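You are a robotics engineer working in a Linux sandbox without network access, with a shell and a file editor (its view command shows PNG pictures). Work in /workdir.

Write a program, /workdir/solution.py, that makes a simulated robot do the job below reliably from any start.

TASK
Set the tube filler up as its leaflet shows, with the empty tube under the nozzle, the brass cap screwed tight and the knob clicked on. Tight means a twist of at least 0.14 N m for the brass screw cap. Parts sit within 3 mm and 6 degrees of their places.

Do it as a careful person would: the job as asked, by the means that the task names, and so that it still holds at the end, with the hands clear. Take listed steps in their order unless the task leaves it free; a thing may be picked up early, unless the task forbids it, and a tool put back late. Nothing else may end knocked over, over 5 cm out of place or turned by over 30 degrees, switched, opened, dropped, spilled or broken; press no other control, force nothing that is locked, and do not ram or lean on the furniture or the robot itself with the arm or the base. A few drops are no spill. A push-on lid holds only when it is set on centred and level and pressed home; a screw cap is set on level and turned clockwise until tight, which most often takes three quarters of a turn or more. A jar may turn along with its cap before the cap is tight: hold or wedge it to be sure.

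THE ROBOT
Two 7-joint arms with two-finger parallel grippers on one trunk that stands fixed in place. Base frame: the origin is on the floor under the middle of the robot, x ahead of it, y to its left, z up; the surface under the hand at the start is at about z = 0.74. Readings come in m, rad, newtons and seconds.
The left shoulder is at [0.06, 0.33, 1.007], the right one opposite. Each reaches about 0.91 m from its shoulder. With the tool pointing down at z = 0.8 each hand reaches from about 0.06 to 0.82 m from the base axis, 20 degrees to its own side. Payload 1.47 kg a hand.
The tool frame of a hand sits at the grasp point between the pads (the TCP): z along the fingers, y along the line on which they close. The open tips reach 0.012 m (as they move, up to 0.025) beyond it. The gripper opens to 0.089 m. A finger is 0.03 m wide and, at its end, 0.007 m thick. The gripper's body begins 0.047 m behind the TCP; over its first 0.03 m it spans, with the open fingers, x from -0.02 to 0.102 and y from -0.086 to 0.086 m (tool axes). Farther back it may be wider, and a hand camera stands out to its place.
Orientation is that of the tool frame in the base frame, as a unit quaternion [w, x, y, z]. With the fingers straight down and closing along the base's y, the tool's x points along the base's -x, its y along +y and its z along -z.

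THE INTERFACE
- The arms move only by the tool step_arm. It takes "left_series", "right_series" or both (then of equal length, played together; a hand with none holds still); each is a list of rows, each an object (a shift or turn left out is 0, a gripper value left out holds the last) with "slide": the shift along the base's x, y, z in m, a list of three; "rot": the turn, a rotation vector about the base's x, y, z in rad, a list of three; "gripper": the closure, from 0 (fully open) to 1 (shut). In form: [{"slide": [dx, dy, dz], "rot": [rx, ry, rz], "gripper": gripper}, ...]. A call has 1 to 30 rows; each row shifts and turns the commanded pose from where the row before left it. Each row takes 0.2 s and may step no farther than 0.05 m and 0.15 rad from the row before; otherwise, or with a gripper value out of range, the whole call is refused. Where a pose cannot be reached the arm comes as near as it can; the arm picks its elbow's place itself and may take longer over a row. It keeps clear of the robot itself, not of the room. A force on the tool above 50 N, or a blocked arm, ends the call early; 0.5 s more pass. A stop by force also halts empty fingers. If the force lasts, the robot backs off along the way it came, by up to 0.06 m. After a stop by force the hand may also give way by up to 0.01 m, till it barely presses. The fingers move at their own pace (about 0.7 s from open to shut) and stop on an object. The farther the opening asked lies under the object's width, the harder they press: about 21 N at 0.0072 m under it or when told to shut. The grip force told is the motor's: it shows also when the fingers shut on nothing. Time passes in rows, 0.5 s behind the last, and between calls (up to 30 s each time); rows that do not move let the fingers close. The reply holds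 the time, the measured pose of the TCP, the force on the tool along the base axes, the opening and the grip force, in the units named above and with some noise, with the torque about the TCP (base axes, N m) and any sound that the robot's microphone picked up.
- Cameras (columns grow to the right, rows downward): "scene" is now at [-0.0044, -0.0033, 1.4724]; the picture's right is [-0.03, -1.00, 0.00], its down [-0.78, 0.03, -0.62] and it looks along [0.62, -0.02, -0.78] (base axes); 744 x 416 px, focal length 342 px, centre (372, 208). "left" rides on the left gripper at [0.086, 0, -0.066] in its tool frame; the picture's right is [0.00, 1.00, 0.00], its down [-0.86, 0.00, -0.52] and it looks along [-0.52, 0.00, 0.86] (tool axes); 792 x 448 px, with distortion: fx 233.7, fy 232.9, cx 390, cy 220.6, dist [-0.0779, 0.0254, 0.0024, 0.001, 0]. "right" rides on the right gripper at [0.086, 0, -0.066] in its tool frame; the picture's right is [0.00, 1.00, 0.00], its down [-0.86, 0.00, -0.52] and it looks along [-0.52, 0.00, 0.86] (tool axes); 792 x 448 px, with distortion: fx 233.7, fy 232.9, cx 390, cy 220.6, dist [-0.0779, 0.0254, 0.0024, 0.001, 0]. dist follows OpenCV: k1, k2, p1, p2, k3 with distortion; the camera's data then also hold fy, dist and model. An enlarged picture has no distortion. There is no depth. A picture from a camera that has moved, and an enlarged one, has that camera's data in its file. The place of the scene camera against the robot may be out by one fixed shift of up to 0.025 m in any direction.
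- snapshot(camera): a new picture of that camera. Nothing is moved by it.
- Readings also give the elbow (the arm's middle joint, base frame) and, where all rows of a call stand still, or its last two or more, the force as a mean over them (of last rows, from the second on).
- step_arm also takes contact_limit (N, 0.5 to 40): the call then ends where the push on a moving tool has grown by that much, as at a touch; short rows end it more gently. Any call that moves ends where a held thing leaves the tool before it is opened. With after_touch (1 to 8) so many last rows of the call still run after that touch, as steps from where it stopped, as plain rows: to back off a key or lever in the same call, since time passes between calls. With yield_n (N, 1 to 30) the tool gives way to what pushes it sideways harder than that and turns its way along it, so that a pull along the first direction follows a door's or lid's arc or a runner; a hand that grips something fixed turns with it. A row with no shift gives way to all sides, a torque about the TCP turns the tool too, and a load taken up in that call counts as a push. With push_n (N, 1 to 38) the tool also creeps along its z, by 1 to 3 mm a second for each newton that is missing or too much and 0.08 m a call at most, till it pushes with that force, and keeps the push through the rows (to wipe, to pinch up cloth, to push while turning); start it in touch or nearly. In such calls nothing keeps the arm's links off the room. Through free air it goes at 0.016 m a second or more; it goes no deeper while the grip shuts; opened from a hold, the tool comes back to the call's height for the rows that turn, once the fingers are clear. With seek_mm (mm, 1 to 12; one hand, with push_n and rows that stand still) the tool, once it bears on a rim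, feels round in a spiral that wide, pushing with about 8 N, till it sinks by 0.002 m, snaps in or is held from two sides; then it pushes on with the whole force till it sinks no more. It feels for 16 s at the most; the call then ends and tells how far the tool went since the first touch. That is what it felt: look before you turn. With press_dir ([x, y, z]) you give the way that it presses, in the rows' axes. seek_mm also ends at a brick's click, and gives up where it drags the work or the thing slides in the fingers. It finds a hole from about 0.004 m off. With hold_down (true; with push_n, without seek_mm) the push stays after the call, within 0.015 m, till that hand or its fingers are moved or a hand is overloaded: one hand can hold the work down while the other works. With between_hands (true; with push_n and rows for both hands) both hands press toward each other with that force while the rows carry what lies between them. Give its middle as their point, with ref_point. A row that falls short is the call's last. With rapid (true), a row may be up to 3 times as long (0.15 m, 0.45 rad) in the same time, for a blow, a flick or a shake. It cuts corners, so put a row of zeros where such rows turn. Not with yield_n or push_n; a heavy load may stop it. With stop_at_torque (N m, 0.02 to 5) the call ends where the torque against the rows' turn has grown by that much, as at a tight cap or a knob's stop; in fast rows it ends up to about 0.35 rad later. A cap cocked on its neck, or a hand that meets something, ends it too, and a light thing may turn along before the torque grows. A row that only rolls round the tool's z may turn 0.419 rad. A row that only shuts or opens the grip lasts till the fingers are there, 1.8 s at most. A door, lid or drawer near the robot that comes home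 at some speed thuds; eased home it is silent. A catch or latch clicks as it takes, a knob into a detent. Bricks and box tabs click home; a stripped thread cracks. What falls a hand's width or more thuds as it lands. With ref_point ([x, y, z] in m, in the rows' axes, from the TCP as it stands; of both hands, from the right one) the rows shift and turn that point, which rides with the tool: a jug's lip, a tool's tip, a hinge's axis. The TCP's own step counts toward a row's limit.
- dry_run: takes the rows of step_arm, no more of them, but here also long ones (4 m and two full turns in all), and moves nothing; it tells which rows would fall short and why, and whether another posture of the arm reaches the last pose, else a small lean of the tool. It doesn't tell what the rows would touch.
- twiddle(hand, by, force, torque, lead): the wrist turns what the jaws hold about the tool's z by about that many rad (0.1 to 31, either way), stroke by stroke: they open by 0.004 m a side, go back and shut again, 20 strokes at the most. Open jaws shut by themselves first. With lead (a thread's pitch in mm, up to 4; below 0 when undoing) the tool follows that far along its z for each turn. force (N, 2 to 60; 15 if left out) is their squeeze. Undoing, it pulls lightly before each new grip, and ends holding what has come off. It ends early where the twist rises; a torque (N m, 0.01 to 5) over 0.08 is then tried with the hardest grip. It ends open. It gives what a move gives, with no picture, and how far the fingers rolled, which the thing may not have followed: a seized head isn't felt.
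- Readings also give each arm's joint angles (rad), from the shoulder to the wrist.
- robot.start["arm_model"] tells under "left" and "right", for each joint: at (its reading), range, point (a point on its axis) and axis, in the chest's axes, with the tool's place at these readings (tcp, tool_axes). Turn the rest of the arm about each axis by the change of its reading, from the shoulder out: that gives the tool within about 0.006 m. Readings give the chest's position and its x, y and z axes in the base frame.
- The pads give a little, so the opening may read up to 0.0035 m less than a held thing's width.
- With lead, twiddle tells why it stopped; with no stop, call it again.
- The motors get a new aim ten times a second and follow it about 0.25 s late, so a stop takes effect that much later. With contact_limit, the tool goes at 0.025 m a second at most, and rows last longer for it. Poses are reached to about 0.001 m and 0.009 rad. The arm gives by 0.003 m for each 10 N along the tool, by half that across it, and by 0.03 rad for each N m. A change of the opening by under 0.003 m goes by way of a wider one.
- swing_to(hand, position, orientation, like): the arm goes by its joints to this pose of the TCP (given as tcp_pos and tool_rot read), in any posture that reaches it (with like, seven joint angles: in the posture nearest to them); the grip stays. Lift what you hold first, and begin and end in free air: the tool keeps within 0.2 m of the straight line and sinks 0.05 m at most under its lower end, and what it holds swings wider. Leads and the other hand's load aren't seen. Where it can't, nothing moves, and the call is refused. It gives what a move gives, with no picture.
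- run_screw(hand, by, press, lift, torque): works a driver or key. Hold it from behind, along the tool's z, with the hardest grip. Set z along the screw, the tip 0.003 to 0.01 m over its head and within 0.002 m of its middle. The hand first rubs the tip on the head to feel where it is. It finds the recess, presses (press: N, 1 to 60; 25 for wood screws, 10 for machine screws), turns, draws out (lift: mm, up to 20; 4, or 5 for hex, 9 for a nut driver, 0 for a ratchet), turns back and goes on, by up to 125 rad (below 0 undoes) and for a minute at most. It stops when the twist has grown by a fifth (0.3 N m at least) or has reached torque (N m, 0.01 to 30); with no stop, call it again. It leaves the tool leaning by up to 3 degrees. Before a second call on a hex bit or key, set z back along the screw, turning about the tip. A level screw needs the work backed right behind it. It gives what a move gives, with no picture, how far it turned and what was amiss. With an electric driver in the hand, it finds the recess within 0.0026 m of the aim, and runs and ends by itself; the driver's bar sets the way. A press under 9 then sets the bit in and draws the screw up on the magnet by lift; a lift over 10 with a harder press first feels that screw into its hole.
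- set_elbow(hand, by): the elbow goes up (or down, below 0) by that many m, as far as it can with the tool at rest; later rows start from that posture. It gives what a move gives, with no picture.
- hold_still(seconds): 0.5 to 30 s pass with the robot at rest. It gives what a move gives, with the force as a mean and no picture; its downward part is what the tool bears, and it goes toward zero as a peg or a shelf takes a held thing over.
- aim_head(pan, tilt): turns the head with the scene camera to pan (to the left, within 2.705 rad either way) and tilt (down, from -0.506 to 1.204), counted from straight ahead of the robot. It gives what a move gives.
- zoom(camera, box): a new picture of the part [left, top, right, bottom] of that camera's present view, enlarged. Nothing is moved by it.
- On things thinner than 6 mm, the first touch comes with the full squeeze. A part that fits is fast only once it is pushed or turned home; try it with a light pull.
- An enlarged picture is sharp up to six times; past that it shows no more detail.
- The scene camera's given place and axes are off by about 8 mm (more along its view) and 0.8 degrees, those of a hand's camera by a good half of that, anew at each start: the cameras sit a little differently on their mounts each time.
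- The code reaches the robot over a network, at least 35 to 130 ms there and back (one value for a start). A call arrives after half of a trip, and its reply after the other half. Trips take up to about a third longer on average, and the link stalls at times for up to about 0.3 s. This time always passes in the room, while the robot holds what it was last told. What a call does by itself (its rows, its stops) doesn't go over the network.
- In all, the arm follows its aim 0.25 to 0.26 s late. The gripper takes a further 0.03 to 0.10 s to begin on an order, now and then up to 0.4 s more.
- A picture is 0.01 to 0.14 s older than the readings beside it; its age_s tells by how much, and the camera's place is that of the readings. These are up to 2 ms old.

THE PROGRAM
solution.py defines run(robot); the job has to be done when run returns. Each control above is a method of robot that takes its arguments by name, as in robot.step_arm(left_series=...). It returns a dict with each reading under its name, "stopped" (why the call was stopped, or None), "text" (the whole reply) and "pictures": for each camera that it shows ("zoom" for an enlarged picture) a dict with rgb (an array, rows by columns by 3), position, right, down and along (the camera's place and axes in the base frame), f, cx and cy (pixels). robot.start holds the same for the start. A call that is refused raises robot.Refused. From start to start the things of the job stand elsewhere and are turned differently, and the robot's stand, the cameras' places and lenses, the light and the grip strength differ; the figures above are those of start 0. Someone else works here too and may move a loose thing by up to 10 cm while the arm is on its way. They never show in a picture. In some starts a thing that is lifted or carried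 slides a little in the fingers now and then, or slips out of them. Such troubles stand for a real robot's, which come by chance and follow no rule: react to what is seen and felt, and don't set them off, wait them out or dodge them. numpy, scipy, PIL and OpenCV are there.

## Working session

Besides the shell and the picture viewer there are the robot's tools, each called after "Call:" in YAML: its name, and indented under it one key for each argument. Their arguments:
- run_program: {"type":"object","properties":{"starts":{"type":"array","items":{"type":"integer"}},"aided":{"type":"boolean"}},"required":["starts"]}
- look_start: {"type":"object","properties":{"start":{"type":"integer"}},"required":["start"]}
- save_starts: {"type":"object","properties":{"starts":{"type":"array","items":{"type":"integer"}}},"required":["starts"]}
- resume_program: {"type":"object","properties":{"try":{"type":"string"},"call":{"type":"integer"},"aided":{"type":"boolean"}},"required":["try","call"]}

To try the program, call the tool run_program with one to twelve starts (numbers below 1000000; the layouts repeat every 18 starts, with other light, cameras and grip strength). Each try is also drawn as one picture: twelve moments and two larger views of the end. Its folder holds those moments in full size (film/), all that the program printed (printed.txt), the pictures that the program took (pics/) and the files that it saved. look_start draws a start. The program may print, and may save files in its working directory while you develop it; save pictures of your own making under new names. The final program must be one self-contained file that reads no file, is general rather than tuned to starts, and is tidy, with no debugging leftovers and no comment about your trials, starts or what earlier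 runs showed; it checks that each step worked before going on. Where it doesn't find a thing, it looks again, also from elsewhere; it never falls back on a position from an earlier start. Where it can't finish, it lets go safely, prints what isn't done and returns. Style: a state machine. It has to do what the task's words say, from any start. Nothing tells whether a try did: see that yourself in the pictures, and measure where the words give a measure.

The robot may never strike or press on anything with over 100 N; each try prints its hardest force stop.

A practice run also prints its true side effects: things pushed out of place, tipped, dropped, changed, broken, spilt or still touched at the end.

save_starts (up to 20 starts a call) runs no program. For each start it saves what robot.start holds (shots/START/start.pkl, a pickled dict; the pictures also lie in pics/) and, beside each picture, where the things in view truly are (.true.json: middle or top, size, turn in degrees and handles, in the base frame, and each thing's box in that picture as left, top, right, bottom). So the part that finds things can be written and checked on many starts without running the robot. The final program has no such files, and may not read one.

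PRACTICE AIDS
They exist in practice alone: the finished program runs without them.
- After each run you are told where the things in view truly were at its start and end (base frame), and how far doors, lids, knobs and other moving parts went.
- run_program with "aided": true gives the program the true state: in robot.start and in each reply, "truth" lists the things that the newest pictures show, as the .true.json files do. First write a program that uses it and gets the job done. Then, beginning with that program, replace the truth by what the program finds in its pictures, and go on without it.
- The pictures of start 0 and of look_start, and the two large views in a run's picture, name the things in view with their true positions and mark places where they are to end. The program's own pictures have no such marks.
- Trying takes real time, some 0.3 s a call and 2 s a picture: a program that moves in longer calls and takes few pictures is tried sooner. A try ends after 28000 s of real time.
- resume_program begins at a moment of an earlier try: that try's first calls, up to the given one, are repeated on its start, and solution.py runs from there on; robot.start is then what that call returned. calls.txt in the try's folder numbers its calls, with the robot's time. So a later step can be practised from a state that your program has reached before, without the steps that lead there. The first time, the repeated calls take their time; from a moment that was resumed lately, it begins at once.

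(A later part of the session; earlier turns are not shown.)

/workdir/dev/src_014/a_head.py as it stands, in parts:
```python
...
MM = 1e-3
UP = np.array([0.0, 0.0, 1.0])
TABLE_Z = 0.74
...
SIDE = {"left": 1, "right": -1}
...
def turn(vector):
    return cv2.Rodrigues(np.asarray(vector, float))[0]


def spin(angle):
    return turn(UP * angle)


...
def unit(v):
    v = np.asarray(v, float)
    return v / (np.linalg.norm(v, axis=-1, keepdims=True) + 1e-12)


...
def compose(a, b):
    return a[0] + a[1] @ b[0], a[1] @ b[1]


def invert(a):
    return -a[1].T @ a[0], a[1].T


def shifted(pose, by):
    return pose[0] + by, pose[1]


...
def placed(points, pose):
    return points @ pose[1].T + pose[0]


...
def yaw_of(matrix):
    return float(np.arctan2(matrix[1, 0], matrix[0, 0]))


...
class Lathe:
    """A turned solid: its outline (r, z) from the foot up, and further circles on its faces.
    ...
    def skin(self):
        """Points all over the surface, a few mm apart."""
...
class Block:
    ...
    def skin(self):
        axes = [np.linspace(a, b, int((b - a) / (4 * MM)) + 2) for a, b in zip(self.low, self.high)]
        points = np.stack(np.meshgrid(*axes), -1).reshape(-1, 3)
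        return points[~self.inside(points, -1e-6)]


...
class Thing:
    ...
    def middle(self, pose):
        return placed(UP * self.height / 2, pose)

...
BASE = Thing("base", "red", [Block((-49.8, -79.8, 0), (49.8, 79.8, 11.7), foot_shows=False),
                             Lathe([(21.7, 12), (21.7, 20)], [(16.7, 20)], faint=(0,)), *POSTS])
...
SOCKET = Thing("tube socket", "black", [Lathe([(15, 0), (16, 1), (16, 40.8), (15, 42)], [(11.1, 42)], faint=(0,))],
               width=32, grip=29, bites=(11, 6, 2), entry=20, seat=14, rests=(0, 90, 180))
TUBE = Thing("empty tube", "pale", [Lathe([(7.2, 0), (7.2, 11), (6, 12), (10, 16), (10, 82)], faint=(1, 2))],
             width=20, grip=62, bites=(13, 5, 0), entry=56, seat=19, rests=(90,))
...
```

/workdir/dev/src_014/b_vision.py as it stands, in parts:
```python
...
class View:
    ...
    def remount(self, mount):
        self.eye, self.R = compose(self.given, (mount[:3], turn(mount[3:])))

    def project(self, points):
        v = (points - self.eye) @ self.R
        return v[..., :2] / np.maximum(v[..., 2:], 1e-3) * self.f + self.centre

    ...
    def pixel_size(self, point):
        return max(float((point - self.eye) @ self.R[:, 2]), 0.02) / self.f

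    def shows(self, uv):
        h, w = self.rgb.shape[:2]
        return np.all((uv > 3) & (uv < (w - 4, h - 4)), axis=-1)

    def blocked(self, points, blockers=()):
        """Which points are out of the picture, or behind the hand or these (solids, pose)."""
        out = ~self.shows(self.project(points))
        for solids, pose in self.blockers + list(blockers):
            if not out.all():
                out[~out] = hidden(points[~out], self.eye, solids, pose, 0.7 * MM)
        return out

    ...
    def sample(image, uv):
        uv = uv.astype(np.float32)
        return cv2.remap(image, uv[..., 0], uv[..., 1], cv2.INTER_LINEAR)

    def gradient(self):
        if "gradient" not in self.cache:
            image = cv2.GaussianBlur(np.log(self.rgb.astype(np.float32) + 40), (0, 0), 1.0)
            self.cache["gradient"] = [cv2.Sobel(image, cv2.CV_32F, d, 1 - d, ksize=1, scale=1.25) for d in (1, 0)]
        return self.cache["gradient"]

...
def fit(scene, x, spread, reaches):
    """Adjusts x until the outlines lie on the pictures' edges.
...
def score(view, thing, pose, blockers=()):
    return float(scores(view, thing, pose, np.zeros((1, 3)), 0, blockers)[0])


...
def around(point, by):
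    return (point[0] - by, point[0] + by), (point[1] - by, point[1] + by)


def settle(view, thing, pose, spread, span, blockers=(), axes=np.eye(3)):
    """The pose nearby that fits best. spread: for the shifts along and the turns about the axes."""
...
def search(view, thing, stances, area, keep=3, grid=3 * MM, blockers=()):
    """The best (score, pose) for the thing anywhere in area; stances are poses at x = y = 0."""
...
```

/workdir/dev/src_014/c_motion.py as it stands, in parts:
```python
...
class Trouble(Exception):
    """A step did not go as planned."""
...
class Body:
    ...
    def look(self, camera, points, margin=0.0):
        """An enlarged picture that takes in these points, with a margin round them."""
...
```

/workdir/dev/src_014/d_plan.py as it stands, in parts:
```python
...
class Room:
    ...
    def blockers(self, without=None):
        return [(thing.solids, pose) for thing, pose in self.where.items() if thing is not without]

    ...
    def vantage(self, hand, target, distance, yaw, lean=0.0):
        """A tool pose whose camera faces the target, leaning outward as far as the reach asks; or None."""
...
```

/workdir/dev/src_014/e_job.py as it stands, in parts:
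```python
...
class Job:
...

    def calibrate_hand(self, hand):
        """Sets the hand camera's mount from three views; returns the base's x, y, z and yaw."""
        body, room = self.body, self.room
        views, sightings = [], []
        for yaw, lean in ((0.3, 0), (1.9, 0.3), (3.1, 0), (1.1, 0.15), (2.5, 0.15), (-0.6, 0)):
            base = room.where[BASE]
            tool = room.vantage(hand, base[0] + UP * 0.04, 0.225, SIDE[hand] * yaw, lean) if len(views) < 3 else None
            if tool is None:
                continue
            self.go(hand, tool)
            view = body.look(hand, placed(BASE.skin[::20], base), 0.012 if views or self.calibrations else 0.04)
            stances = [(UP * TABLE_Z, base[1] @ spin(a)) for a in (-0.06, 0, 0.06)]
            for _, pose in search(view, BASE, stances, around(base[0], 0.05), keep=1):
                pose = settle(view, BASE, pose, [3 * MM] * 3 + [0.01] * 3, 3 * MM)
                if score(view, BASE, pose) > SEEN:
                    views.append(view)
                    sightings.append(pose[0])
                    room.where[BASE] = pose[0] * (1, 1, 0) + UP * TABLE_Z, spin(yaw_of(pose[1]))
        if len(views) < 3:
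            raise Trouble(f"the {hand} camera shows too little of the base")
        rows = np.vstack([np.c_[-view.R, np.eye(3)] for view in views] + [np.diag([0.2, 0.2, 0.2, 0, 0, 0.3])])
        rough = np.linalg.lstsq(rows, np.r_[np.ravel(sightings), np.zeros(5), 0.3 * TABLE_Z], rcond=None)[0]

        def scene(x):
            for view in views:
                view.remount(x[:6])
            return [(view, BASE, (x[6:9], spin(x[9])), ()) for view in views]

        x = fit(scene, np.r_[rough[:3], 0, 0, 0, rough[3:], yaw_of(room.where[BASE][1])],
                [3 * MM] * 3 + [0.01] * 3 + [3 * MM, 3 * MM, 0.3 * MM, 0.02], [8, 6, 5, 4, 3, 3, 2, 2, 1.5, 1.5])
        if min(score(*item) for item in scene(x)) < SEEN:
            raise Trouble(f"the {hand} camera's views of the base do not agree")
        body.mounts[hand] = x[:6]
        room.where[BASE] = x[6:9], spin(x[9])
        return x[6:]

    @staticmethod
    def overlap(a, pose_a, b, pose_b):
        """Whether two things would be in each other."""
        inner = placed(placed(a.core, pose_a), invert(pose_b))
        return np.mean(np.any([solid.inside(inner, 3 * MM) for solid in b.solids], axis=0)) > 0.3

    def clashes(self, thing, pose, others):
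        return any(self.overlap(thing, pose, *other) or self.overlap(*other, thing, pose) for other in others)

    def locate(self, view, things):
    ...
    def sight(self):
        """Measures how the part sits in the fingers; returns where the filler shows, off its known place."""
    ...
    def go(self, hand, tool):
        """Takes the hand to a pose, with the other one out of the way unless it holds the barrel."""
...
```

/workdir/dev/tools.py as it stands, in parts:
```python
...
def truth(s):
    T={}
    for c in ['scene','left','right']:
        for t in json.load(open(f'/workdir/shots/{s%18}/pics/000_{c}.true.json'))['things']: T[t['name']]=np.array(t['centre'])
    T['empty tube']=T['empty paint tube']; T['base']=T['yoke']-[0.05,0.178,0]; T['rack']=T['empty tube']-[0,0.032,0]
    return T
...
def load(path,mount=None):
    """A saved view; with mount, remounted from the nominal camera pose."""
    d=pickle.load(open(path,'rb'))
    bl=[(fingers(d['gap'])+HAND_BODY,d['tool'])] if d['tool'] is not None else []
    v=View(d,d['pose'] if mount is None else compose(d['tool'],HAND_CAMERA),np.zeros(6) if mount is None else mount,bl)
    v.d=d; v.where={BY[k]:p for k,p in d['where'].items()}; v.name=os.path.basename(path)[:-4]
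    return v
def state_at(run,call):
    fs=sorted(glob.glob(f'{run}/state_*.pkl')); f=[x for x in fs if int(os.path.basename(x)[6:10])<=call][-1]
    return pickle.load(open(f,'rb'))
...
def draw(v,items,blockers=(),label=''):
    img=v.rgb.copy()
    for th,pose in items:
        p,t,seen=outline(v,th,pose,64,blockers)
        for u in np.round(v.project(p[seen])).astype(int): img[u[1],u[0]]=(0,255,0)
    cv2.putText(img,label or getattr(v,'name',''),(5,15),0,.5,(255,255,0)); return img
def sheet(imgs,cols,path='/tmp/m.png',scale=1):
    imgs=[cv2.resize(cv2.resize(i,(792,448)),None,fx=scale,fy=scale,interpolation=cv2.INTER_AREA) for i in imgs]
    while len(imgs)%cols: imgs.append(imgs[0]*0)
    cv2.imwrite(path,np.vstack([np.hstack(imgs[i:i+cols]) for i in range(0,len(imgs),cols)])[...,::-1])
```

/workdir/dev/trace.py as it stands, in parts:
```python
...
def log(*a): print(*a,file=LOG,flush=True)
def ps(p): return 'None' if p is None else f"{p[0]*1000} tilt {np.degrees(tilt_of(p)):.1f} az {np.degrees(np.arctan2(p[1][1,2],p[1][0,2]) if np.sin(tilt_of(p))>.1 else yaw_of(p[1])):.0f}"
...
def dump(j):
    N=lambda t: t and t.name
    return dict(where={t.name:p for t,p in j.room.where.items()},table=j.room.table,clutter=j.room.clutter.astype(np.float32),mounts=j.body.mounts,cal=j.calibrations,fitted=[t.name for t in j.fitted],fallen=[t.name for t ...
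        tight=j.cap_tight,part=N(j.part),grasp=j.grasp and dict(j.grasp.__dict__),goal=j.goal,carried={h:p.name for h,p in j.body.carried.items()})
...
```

```bash
cd /workdir && python3 - <<'E'
import re
s=open('src/e_job.py').read()
a=s.index('    def calibrate_hand(self, hand):'); b=s.index('    @staticmethod\n    def overlap')
s=s[:a]+'''    def calibrate_hand(self, hand):
        """Sets the hand camera's mount from three views of the base; returns the base's pose."""
        body, room = self.body, self.room
        body.mounts[hand] = np.zeros(6)
        views, sightings = [], []
        for yaw, lean in ((0.3, 0), (1.9, 0.3), (3.1, 0), (1.1, 0.15), (2.5, 0.15), (-0.6, 0)):
            base = room.where[BASE]
            tool = room.vantage(hand, base[0] + UP * 0.04, 0.225, SIDE[hand] * yaw, lean) if len(views) < 3 else None
            if tool is None:
                continue
            self.go(hand, tool)
            view = body.look(hand, placed(BASE.skin[::20], base), 0.02 if views or self.calibrated else 0.04)
            stances = [(UP * (TABLE_Z + dz), base[1] @ spin(angle))
                       for angle in (-0.04, 0, 0.04) for dz in np.linspace(-0.024, 0.024, 9)]
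            poses = [settle([view], BASE, pose, [3 * MM] * 3 + [0.01] * 3, 4 * MM)
                     for _, pose in search(view, BASE, stances, around(base[0], 0.05), keep=2)]
            pose = max(poses, key=lambda p: score(view, BASE, p), default=None)
            if pose and score(view, BASE, pose) > CLEARLY_SEEN:
                views.append(view)
                sightings.append(pose[0])
                room.where[BASE] = pose[0] * (1, 1, 0) + UP * TABLE_Z, spin(yaw_of(pose[1]))
        if len(views) < 3:
            raise Trouble(f"the {hand} camera shows too little of the base")
        rows = np.vstack([np.c_[-view.R, np.eye(3)[:, :2]] for view in views])
        rough = np.linalg.lstsq(rows, np.ravel(sightings - UP * TABLE_Z), rcond=None)[0]

        def scene(x):
            for view in views:
                view.remount(x[:6])
            return [(view, BASE, (np.r_[x[6:8], TABLE_Z], spin(x[8])), ()) for view in views]

        x = fit(scene, np.r_[rough[:3], 0, 0, 0, rough[3:], yaw_of(room.where[BASE][1])],
                [3 * MM] * 3 + [0.01] * 3 + [3 * MM, 3 * MM, 0.02], [8, 6, 5, 4, 3, 3, 2, 2, 1.5, 1.5])
        if min(score(*item) for item in scene(x)) < CLEARLY_SEEN:
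            raise Trouble(f"the {hand} camera's views of the base do not agree")
        body.mounts[hand] = x[:6]
        return scene(x)[0][2]

'''+s[b:]
open('/tmp/e_job_new.py','w').write(s)
E
cat > /tmp/c2.py <<'E'
from dev.tools import *
M={}
for run in sorted(glob.glob('runs/01[34]_start*')):
    vs=[load(f,np.zeros(6)) for f in sorted(glob.glob(run+'/v*_calibrate_.pkl'))]
    guess=pickle.load(open(run+'/state_0006_calibrate.pkl','rb'))['where']['base']; M[run]={}
    for hand in SIDE:
        views=[v for v in vs if v.d['camera']==hand]; sight=[]
        for v in views:
            st=[(UP*(TABLE_Z+dz),guess[1]@spin(a)) for a in (-0.04,0,0.04) for dz in np.arange(-0.018,0.019,0.006)]
            c=[settle(v,BASE,p,[3*MM]*3+[0.01]*3,4*MM) for _,p in search(v,BASE,st,around(guess[0],0.05),keep=2)]
            p=max(c,key=lambda p:score(v,BASE,p)); sight.append(p[0])
        rows = np.vstack([np.c_[-view.R, np.eye(3)[:, :2]] for view in views])
        rough = np.linalg.lstsq(rows, np.ravel(sight - UP * TABLE_Z), rcond=None)[0]
        def scene(x):
            for view in views: view.remount(x[:6])
            return [(view, BASE, (np.r_[x[6:8], TABLE_Z], spin(x[8])), ()) for view in views]
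        x = fit(scene, np.r_[rough[:3], 0, 0, 0, rough[3:], yaw_of(p[1])],[3 * MM] * 3 + [0.01] * 3 + [3 * MM, 3 * MM, 0.02], [8, 6, 5, 4, 3, 3, 2, 2, 1.5, 1.5])
        M[run][hand]=x[:6]; M[run]['base']=scene(x)[0][2]
        print(run[5:],hand[0],np.round(x*1e3,1),min(round(score(*i),2) for i in scene(x)))
pickle.dump(M,open('dev/mounts.pkl','wb'))
E
python3 /tmp/c2.py | tail -8
cat >> dev/tools.py <<'E'
MOUNTS=pickle.load(open('/workdir/dev/mounts.pkl','rb'))
def loadc(path):
    run=os.path.dirname(path); cam=pickle.load(open(path,'rb'))['camera']
    return load(path,MOUNTS[run][cam]) if run in MOUNTS and cam in SIDE else load(path)
E
cat > /tmp/c3.py <<'E'
from dev.tools import *
imgs=[]
for run in ['013_start0','014_start4','014_start9','014_start5']:
    run='runs/'+run
    for pat in ['take','carry']:
        f=sorted(glob.glob(f'{run}/v*_{pat}_tube.pkl'))[-1]; v=loadc(f)
        p=v.where[TUBE] if pat=='take' and TUBE in v.where else None
        st=state_at(run,v.d['call'])
        p=st['where']['empty tube'] if pat=='take' else compose(v.d['tool'],st['grasp']['held'])
        im=draw(v,[(TUBE,p)]); c=v.project(TUBE.middle(p)).astype(int); x=int(np.clip(c[0]-130,0,792-260))
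        imgs.append(cv2.resize(im[:,x:x+260],None,fx=1.7,fy=1.7))
cv2.imwrite('/tmp/m.png',np.vstack([np.hstack(imgs[0::2]),np.hstack(imgs[1::2])])[...,::-1])
E
python3 /tmp/c3.py
```

```text
014_start6 l [    1.6     1.9     6.      2.6    -0.2     2.9   583.9   -49.7 -3134.5] 0.71
014_start6 r [  -1.6   -2.5    2.4   -4.3    8.7    9.2  583.8  -49.7 3137.7] 0.73
014_start7 l [    3.5     0.4    15.1     1.6     4.9     1.9   534.      0.2 -3136.4] 0.62
014_start7 r [   -0.     -1.      8.4    -3.3     6.2     7.7   533.9     0.2 -3140.4] 0.71
014_start8 l [  -0.1    2.2   -7.5    2.9    1.8    4.1  583.9  -49.8 3137.9] 0.69
014_start8 r [    5.     -2.3     2.4    -2.8     0.3    -0.1   584.    -49.8 -3138.3] 0.74
014_start9 l [    1.1    -4.1     7.7     0.6     3.2     1.    533.9   -49.9 -3137.2] 0.7
014_start9 r [  -1.8    1.5  -11.4    0.8    0.8    0.6  533.9  -49.7 3139.2] 0.71
```

View /tmp/m.png

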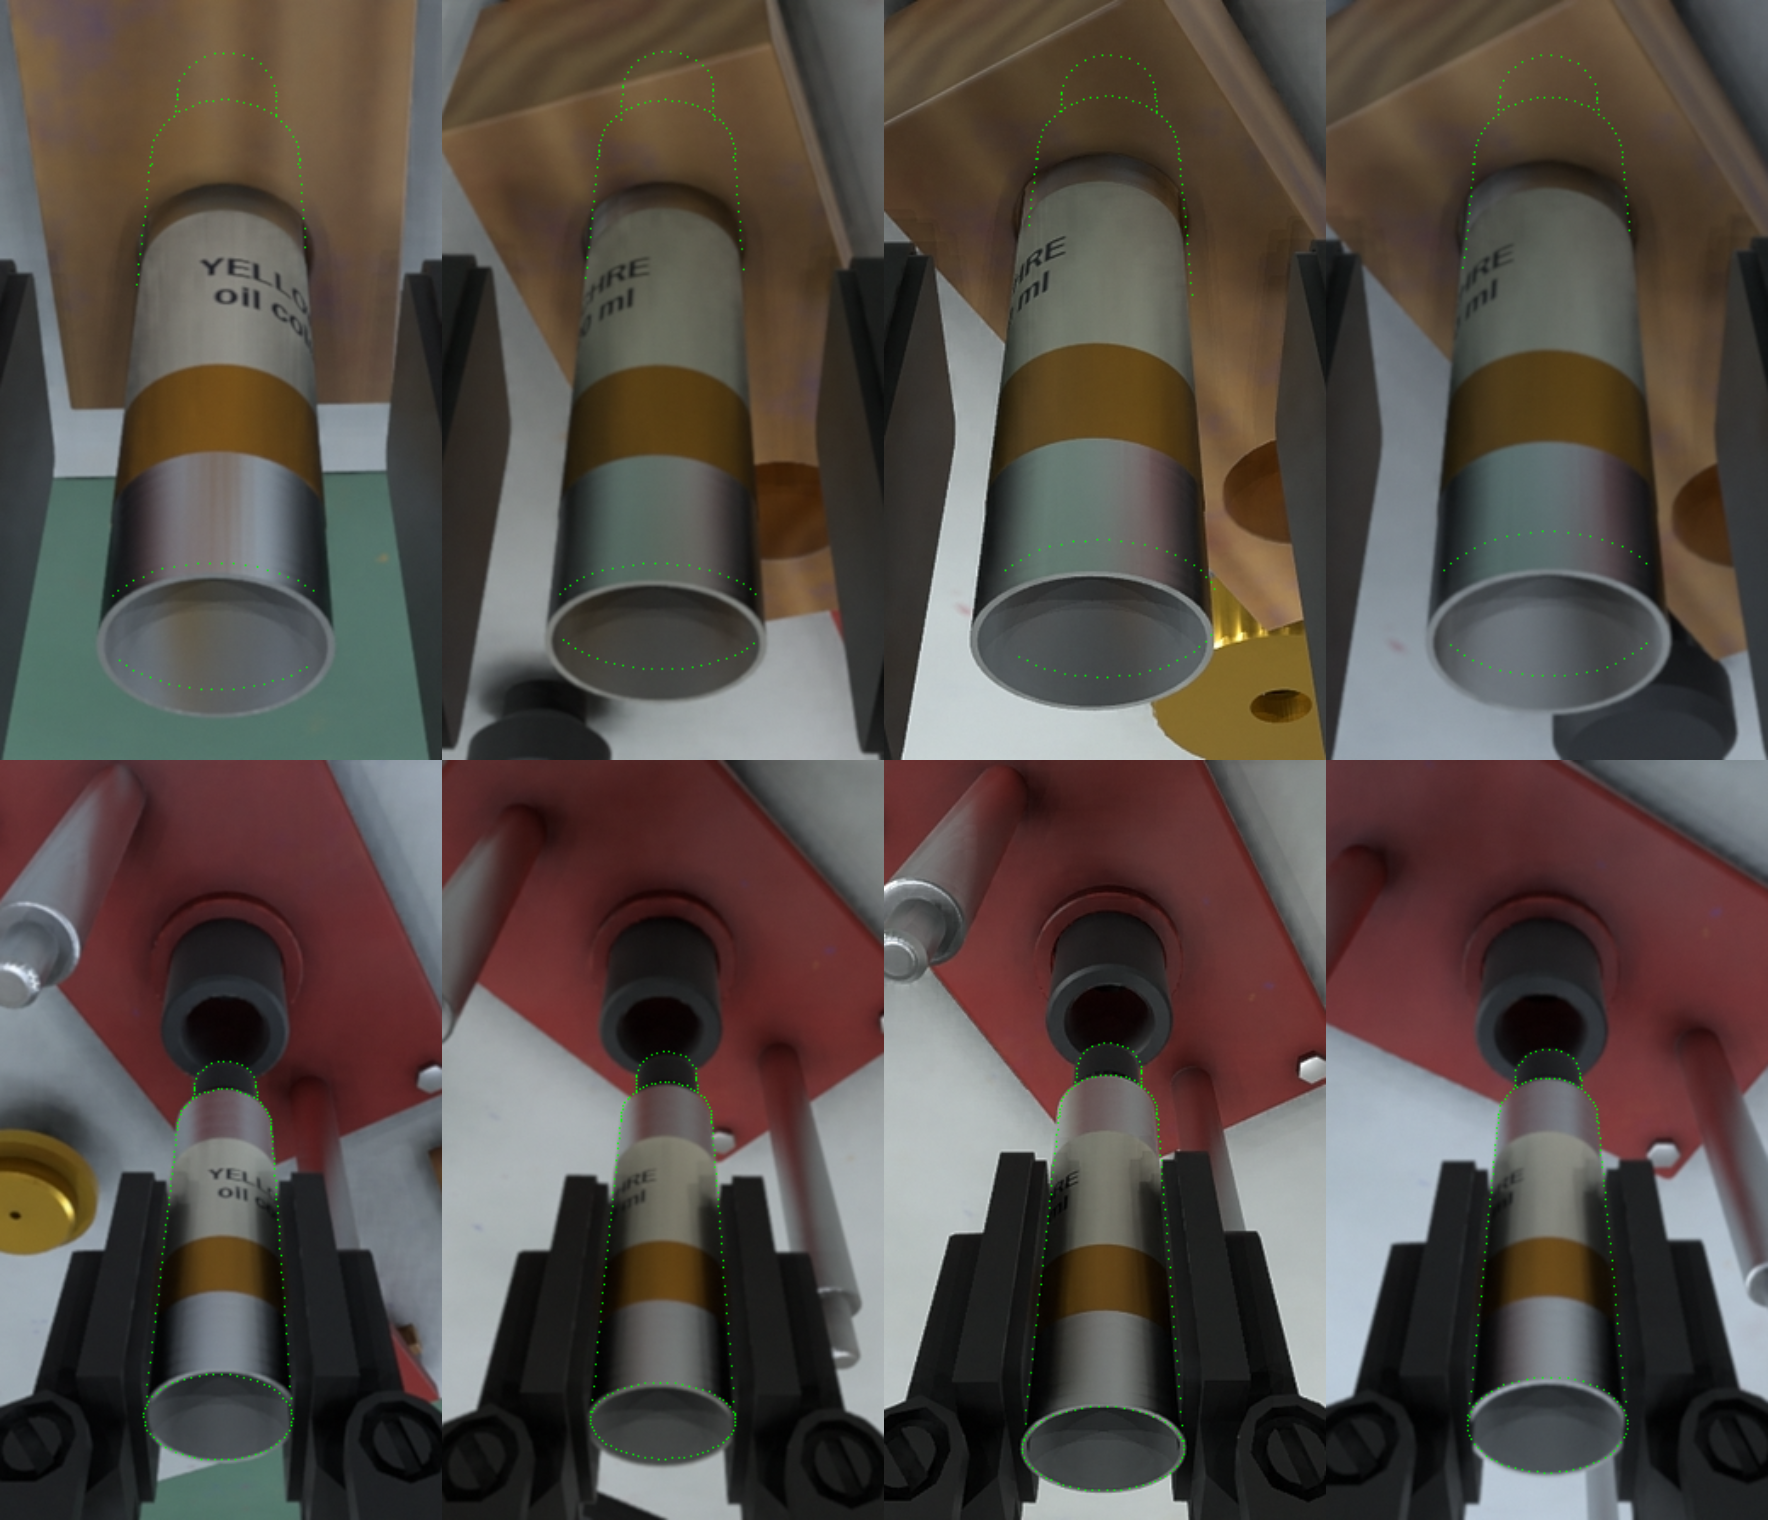

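```bash
cd /workdir && cat > /tmp/c4.py <<'E'
from dev.tools import *
items=[]
for run in sorted(glob.glob('runs/01[34]_start*')):
    f=sorted(glob.glob(f'{run}/v*_carry_tube.pkl'))[0]; v=loadc(f); st=state_at(run,v.d['call'])
    p=compose(v.d['tool'],st['grasp']['held']); p=settle(v,TUBE,p,[2*MM]*3+[.03,.03,0],2*MM)
    # profile along the near side of the tube
    d=unit(((v.eye-p[0])@p[1])*(1,1,0)); z=np.arange(0,82,0.1)*MM
    pts=placed(d*0.01+z[:,None]*UP,p); c=v.sample(cv2.GaussianBlur(v.rgb.astype(np.float32),(0,0),1),v.project(pts)[None])[0]
    g=np.linalg.norm(np.gradient(np.log(c+20),axis=0),axis=1)
    pk=[round(z[i]*1e3,1) for i in range(5,len(z)-5) if g[i]==g[max(0,i-20):i+20].max() and g[i]>0.012]
    print(run[5:],pk,ps(p),round(score(v,TUBE,p),2))
E
python3 /tmp/c4.py
```

```text
013_start0 [np.float64(4.4), np.float64(15.4), np.float64(32.6), np.float64(41.4), np.float64(46.3), np.float64(49.1), np.float64(58.0), np.float64(68.6)] [535.7  53.9 811.8] tilt 2.5 az -28 0.52
013_start3 [np.float64(4.0), np.float64(15.4), np.float64(32.9), np.float64(58.2), np.float64(68.7)] [585.   99.7 810.3] tilt 1.2 az -16 0.65
014_start1 [np.float64(5.0), np.float64(15.3), np.float64(32.6), np.float64(57.9), np.float64(68.8)] [634.  -50.7 814.5] tilt 1.8 az -0 0.64
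014_start2 [np.float64(4.5), np.float64(16.0), np.float64(33.1), np.float64(58.9), np.float64(69.6)] [584.6   1.1 810. ] tilt 1.4 az 179 0.39
014_start4 [np.float64(4.0), np.float64(15.2), np.float64(32.3), np.float64(58.1), np.float64(68.6)] [532.6  -3.2 810.7] tilt 2.5 az -26 0.57
014_start5 [np.float64(4.3), np.float64(15.5), np.float64(32.8), np.float64(59.0), np.float64(69.5)] [533.6  -2.4 811.7] tilt 0.3 az -29 0.59
014_start6 [np.float64(4.5), np.float64(15.7), np.float64(32.7), np.float64(41.7), np.float64(46.4), np.float64(49.0), np.float64(58.3), np.float64(68.8)] [583.2 -51.1 811.2] tilt 1.7 az 180 0.67
014_start7 [np.float64(4.8), np.float64(15.0), np.float64(31.5), np.float64(56.0), np.float64(66.0), np.float64(78.8), np.float64(81.4)] [534.8  -0.4 815.7] tilt 1.6 az -30 0.39
014_start8 [np.float64(5.3), np.float64(17.2), np.float64(35.1), np.float64(62.0), np.float64(72.8)] [583.2 -50.4 807.2] tilt 0.4 az -1 0.25
014_start9 [np.float64(3.7), np.float64(15.5), np.float64(32.6), np.float64(58.1), np.float64(68.8)] [533.4 -50.1 814.9] tilt 1.3 az 0 0.57
```

```bash
cd /workdir && cat > /tmp/c5.py <<'E'
from dev.tools import *
import types
def mk(x):
    r,rin,z1,z2,z3,zs,rc,zc=x
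    return types.SimpleNamespace(solids=[Lathe([(rc,zc),(rc,11),(6,12),(r,zs),(r,82)],[(rin,82),(r,z1),(r,z2),(r,z3)],faint=(1,2))])
views=[];poses=[]
for run in sorted(glob.glob('runs/01[34]_start*')):
    if run[-1] in '782': continue
    f=sorted(glob.glob(f'{run}/v*_carry_tube.pkl'))[0]; v=loadc(f); st=state_at(run,v.d['call'])
    held=st['grasp']['held']; p=compose(v.d['tool'],held); p=settle(v,TUBE,p,[2*MM]*3+[.03,.03,0],2*MM)
    views.append(v); poses.append(p)
    f=sorted(glob.glob(f'{run}/v*_release_tube.pkl'))[0]; v=loadc(f); v.blockers.append((SOCKET.solids,shifted(MOUNTS[run]['base'],UP*SOCKET.seat)))
    p=shifted(MOUNTS[run]['base'],UP*TUBE.seat);  p=settle(v,TUBE,p,[2*MM,2*MM,0]+[.03,.03,0],2*MM); views.append(v); poses.append(p)
n=len(views)
def scene(x):
    t=mk(x[:8]); out=[]
    for i,(v,p) in enumerate(zip(views,poses)):
        d=x[8+5*i:13+5*i]; out.append((v,t,(p[0]+d[:3],turn([d[3],d[4],0])@p[1]),()))
    return out
x=fit(scene,np.r_[10,9.4,32.7,58.1,68.7,15.9,7.2,0,np.zeros(5*n)],np.r_[.3,.3,1,1,1,.9,.3,.5,np.tile([2*MM,2*MM,2*MM,.03,.03,2*MM,2*MM,.05*MM,.03,.03],n//2)],[3,3,2,2,1.5,1.5])
print(x[:8])
for (v,t,p,_) in scene(x): print(v.name,ps(p),np.round(compose(invert(v.d['tool']),p)[0]*1e3,1))
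sheet([draw(v,[(t,p)]) for v,t,p,_ in scene(x)[:4]],2)
E
python3 /tmp/c5.py
```

```text
[ 9.913  9.826 32.625 58.008 68.841 15.924  7.199 -0.016]
v016_carry_tube [535.6  53.7 812.2] tilt 2.9 az -28 [ 0.9  0.1 73.6]
v012_release_tube [533.5  50.5 759. ] tilt 0.1 az -0 [  1.    0.  106.4]
v016_carry_tube [585.1  99.9 810.6] tilt 1.1 az -16 [ 0.1  0.1 75. ]
v012_release_tube [584.2 100.4 759. ] tilt 0.2 az -0 [ -0.6  -0.6 106.8]
v027_carry_tube [634.1 -50.6 814.8] tilt 1.6 az -0 [ 0.2 -0.  71.8]
v023_release_tube [634.1 -49.7 759. ] tilt 0.0 az -180 [ 30.1  -0.2 100.5]
v019_carry_tube [532.8  -3.1 811. ] tilt 2.9 az -26 [ 1.8  0.2 72.2]
v015_release_tube [534.    0.3 759. ] tilt 0.1 az -180 [  2.9  -0.5 109. ]
v016_carry_tube [533.8  -2.3 811.3] tilt 1.3 az -29 [ 0.3  0.2 71.8]
v012_release_tube [533.7  -0.4 759. ] tilt 0.1 az -0 [ -0.8   1.3 110.7]
v024_carry_tube [583.2 -51.2 811.3] tilt 1.7 az 180 [-0.7  0.2 75.3]
v017_release_tube [583.6 -49.6 759. ] tilt 0.1 az 180 [  7.3  -0.1 106.2]
v017_carry_tube [533.4 -49.9 815.2] tilt 1.2 az 0 [-0.2 -0.1 70.1]
v013_release_tube [533.6 -49.7 759. ] tilt 0.2 az 180 [ -0.4   0.4 107.2]
```

View /tmp/m.png

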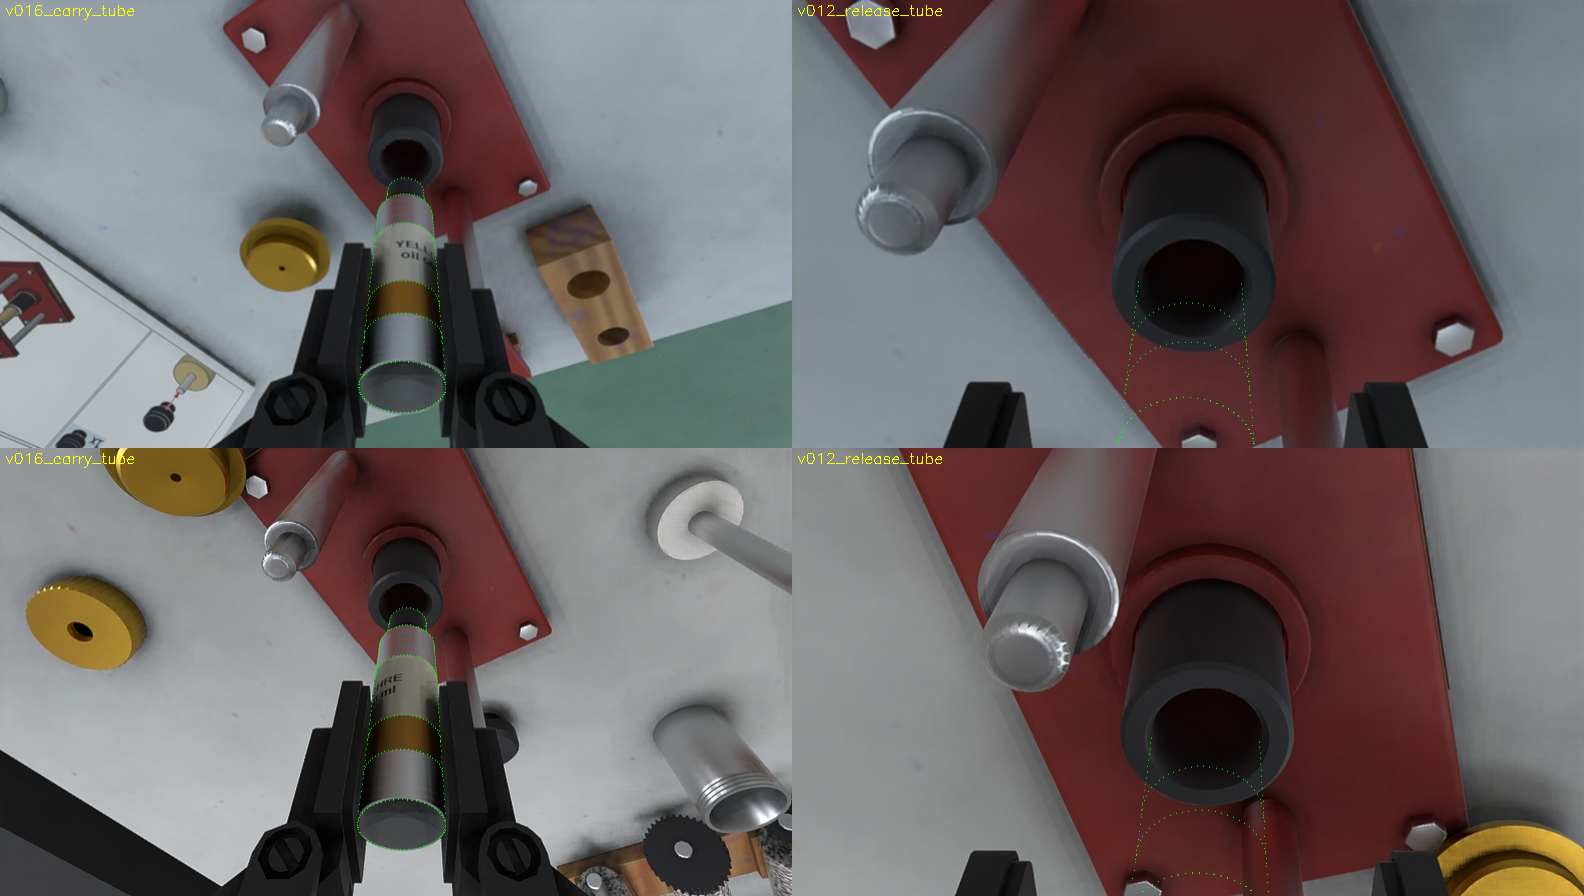

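```bash
cd /workdir && cat > /tmp/c6.py <<'E'
from dev.tools import *
imgs=[]
for run in sorted(glob.glob('runs/01[34]_start*')):
    for pat in ['examine','carry']:
        fs=sorted(glob.glob(f'{run}/v*_{pat}_barrel.pkl'))
        if not fs: continue
        v=loadc(fs[0]); v.blockers=[]; p=dict(v.d['items'])['steel barrel']
        d=unit(((v.eye-p[0])@p[1])*(1,1,0)); z=np.arange(-3,65,0.1)*MM; a=np.arctan2(d[1],d[0])+np.linspace(-1.1,1.1,200)
        pts=placed(np.stack([0.023*np.cos(a)[None]+0*z[:,None],0.023*np.sin(a)[None]+0*z[:,None],z[:,None]+0*a],-1),p)
        imgs.append(v.sample(v.rgb,v.project(pts))[::-1])
cv2.imwrite('/tmp/m.png',np.hstack(imgs[:9])[...,::-1])
E
python3 /tmp/c6.py
```

```text
(no output)
```

View /tmp/m.png

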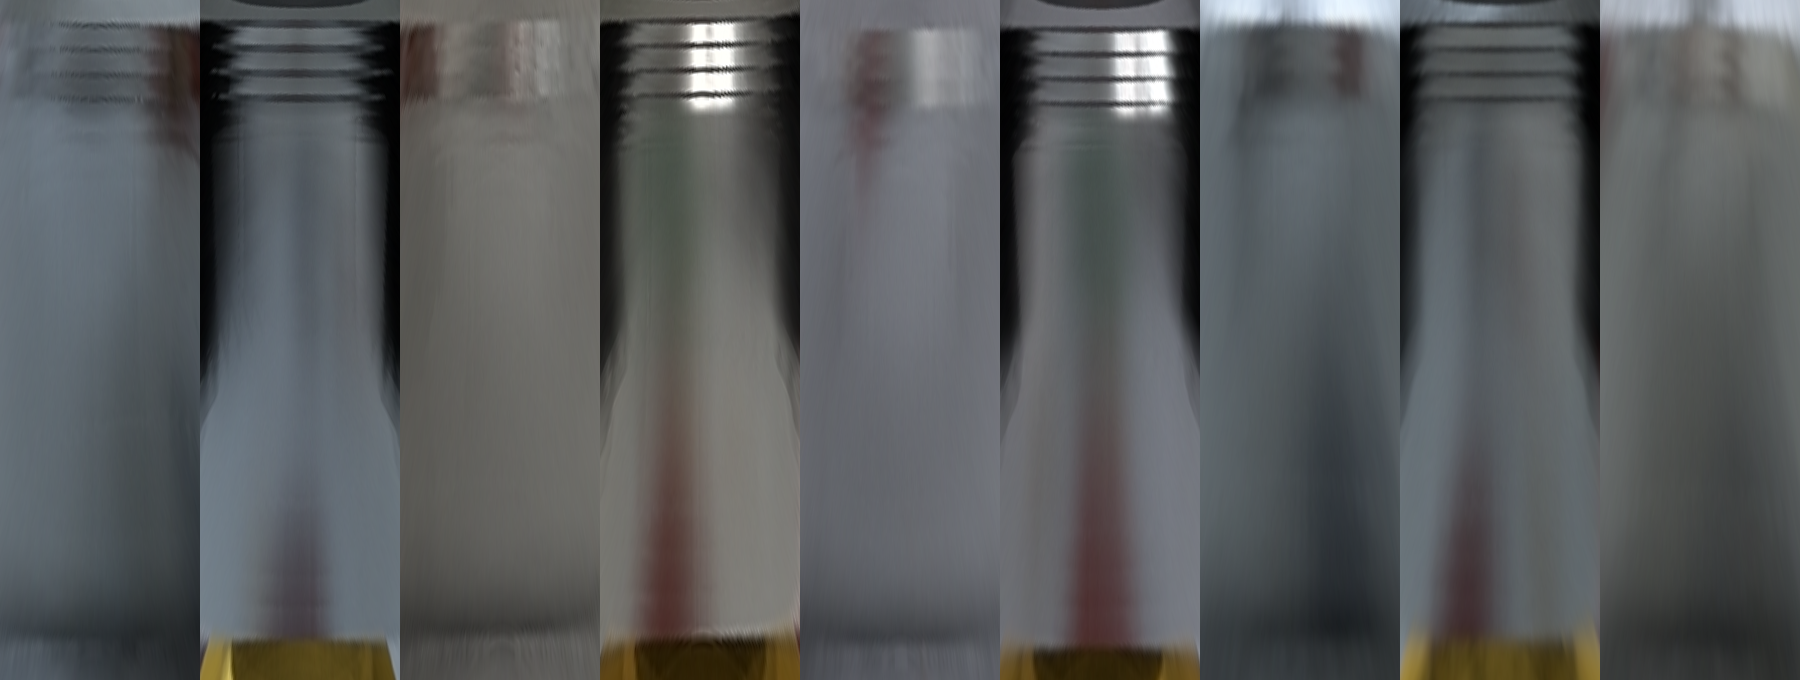

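```bash
cd /workdir && cat > /tmp/c7.py <<'E'
from dev.tools import *
imgs=[]
st=state_at('runs/014_start5',203); c=st['clutter']; p=np.array([.368,-.12,.8])
near=c[np.linalg.norm(c[:,:2]-p[:2],axis=1)<.12]; print(len(c),len(near),near.min(0) if len(near) else '',near.max(0) if len(near) else '')
print({k:np.round(v[0],3) for k,v in st['where'].items()}, st['grasp']['held'])
v=load(sorted(glob.glob('runs/014_start5/v*.pkl'))[7]); im=v.rgb.copy(); print(v.name)
for u in np.round(v.project(c.astype(float))).astype(int):
    if v.shows(u): im[u[1],u[0]]=(255,0,255)
imgs.append(im)
for n in (13,16,20): imgs.append(load(glob.glob(f'runs/014_start1/v0{n}*.pkl')[0]).rgb)
sheet(imgs,2)
E
python3 /tmp/c7.py; sed -n '/== take piston #195/,/accept piston/p' runs/014_start5/log.txt | grep -v 'TROUBLE\|recover\|put_aside' | cut -c1-200 | head -30
```

```text
5287 0  
{'base': array([0.534, 0.   , 0.739]), 'rack': array([0.487, 0.17 , 0.739]), 'brass screw cap': array([ 0.532, -0.179,  0.739]), 'palm knob': array([0.435, 0.077, 0.739]), 'tube socket': array([0.534, 0.   , 0.753]), 'empty tube': array([0.534, 0.   , 0.758]), 'yoke': array([0.534, 0.   , 0.847]), 'brass nozzle': array([0.534, 0.   , 0.829]), 'steel barrel': array([0.534, 0.   , 0.861])} (array([0.001, 0.   , 0.082]), array([[ 0.713, -0.701,  0.   ],
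       [-0.701, -0.713, -0.004],
       [ 0.003,  0.003, -1.   ]]))
v007_calibrate_socket
== take piston #195 t=365.7 cpu=40
      #196 369.2 step_arm r n13 {'contact_limit': 4} [ 368.  -118.8  848.8] F [-0.4, 0.1, 0.5] gap 0.0295 0.0 q [1.4 2.5 1.  1.2 0.6] 
      #197 371.6 step_arm r n9 {'contact_limit': 4} [ 368.5 -121.   820.5] F [-0.1, -0.7, 0.6] gap 0.0295 0.0 q [1.5 2.5 1.1 1.1 0.6] 
      #200 373.5 step_arm r n1 {'contact_limit': 4} [ 367.2 -120.4  821.4] F [-0.1, -0.1, 0.2] gap 0.0295 0.2 q [1.5 2.5 1.1 1.1 0.6] 
   reached piston right kind () lean 0.00 yaw 2.36 merit 15.2 [ 368.12 -120.44  739.5 ] tilt 0.0 az -0 0.74 held [ 0.    0.   82.06]
      #201 374.6 step_arm r n1  [ 367.2 -120.4  821.4] F [-0.6, 0.3, -0.7] gap 0.0122 21.5 q [1.5 2.5 1.1 1.1 0.6] 
      #203 376.5 step_arm r n1 {'contact_limit': 15} [ 367.2 -120.4  821.4] F [0.7, -0.3, 0.2] gap 0.0122 21.2 q [1.5 2.5 1.1 1.1 0.6] 
== carry piston #203 t=376.5 cpu=40
      #204 392.4 step_arm r n23 {'contact_limit': 4} [ 367.2 -120.5  821.3] F [-0.5, 0.2, 0.9] gap 0.0122 20.8 q [1.5 2.5 1.1 1.1 0.6] ['stopped in row 3 (right hand): the force on the tool changed by
      #205 393.3 step_arm r n1  [ 367.3 -120.5  821.3] F [0.3, -0.2, 0.1] gap 0.0241 0.0 q [1.5 2.5 1.1 1.1 0.6] 
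      #206 395.7 step_arm r n9  [ 367.3 -121.2  891.6] F [0.0, -1.1, 0.7] gap 0.0241 0.1 q [1.3 2.4 0.9 1.3 0.6] 
      #207 398.0 step_arm r n9  [ 367.8 -120.4  961.4] F [-0.2, 0.3, -0.2] gap 0.0241 0.1 q [1.1 2.3 0.8 1.4 0.7] 
      #208 403.5 step_arm r n24  [ 279.2 -519.7 1020.1] F [-0.3, -0.3, -0.3] gap 0.0241 0.0 q [-0.1  2.5 -0.1  1.3 -2.2] 
== choose piston #208 t=403.5 cpu=55
== survey piston #208 t=403.5 cpu=55
== examine piston #209 t=403.5 cpu=55
      #210 405.3 step_arm r n1  [ 279.5 -519.5 1020.4] F [-0.2, -0.2, -0.3] gap 0.0299 0.0 q [-0.1  2.5 -0.1  1.3 -2.2] 
      #211 409.7 step_arm r n19  [ 366.5 -121.1 1020.4] F [-0.3, 0.8, -0.1] gap 0.0299 0.1 q [ 0.4  2.2  0.1  1.3 -2.7] 
      #212 412.1 step_arm r n9  [ 367.2 -119.5  840.4] F [-0.8, -0.2, -0.3] gap 0.0299 0.1 q [ 0.4  2.6  0.1  0.7 -2.6] 
   recognise v37 0.78 [ 367.85 -120.86  739.5 ] tilt 0.0 az -0 believed [ 367.51 -121.03  739.4 ] tilt 0.2 az -0
== take piston #214 t=413.1 cpu=58
      #215 416.6 step_arm r n2  [ 366.1 -121.7  888.9] F [0.4, -0.2, -0.1] gap 0.0299 0.2 q [ 0.4  2.5  0.1  0.9 -2.6] 
      #216 423.1 step_arm r n30  [ 368.1 -118.2  895.6] F [-0.6, 0.2, -0.1] gap 0.0299 0.1 q [0.9 2.5 0.3 0.9 0.3] 
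      #217 425.3 step_arm r n8  [ 368.5 -118.4  893.4] F [0.6, -0.2, 0.4] gap 0.0299 0.1 q [1.  2.5 0.4 0.9 1. ] 
      #218 426.1 step_arm r n1  [ 367.9 -121.2  891.9] F [-0.3, -0.3, 0.3] gap 0.0299 0.1 q [1.  2.5 0.4 0.9 1. ] 
      #219 429.2 step_arm r n13 {'contact_limit': 4} [ 367.2 -121.2  850.3] F [0.5, -0.1, 0.0] gap 0.0299 0.1 q [1.1 2.5 0.4 0.8 1.1] 
      #220 431.8 step_arm r n10 {'contact_limit': 4} [ 368.2 -120.8  822. ] F [0.1, 0.1, 0.0] gap 0.0299 0.1 q [1.3 2.6 0.3 0.7 1.2] 
      #223 433.7 step_arm r n1 {'contact_limit': 4} [ 368.5 -121.2  820.9] F [0.2, -0.5, 0.4] gap 0.0299 0.1 q [1.3 2.6 0.3 0.6 1.2] 
   reached piston right kind () lean 0.00 yaw 2.36 merit 15.2 [ 367.86 -120.83  739.5 ] tilt 0.0 az -0 0.74 held [ 0.14 -0.   82.06]
      #224 434.9 step_arm r n1  [ 368.5 -121.2  820.9] F [0.2, 0.8, -0.1] gap 0.012 24.1 q [1.3 2.6 0.3 0.6 1.2] 
```

View /tmp/m.png

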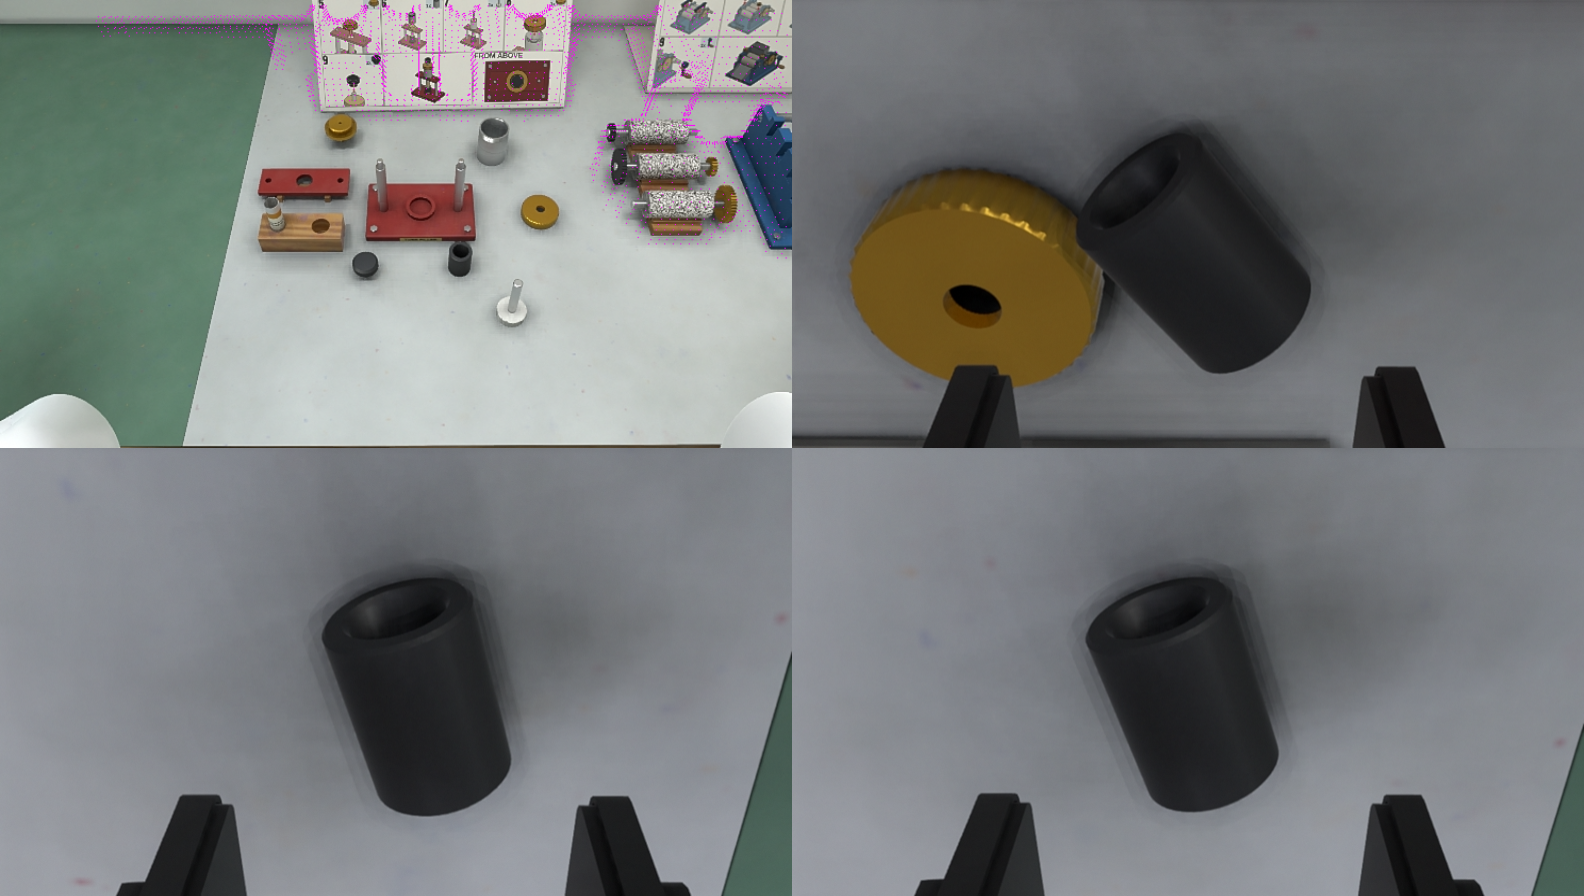

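```bash
cd /workdir && cat > /tmp/c8.py <<'E'
from dev.tools import *
out=[]
for run in ['runs/014_start4','runs/014_start9','runs/013_start3']:
    s=int(run.split('start')[1]); y=truth(s)['yoke']; best=[]
    for f in sorted(glob.glob(run+'/v0[2-5]*.pkl')):
        v=loadc(f)
        if v.d['camera']=='scene' or not any(k in f for k in ('nozzle','barrel','piston','cap','knob')): continue
        c=np.array([[y[0]+a,y[1]+b,.752] for a in(-.03,.03) for b in(-.04,.04)])
        if not v.blocked(c).any(): best.append((v.pixel_size(c.mean(0)),v))
    for _,v in sorted(best,key=lambda b:b[0])[:1]:
        g=np.arange(-60,60,0.25)*MM; X,Y=np.meshgrid(g,g,indexing='ij')
        im=v.sample(v.rgb,v.project(np.stack([y[0]+X,y[1]+Y,.752+0*X],-1))).copy(); im[::40]=255; im[:,::40]=255; out.append(im); print(run,v.name)
cv2.imwrite('/tmp/m.png',np.hstack(out)[...,::-1])
E
python3 /tmp/c8.py
```

```text
runs/014_start4 v046_release_cap
runs/014_start9 v056_tighten_knob
runs/013_start3 v047_tighten_cap
```

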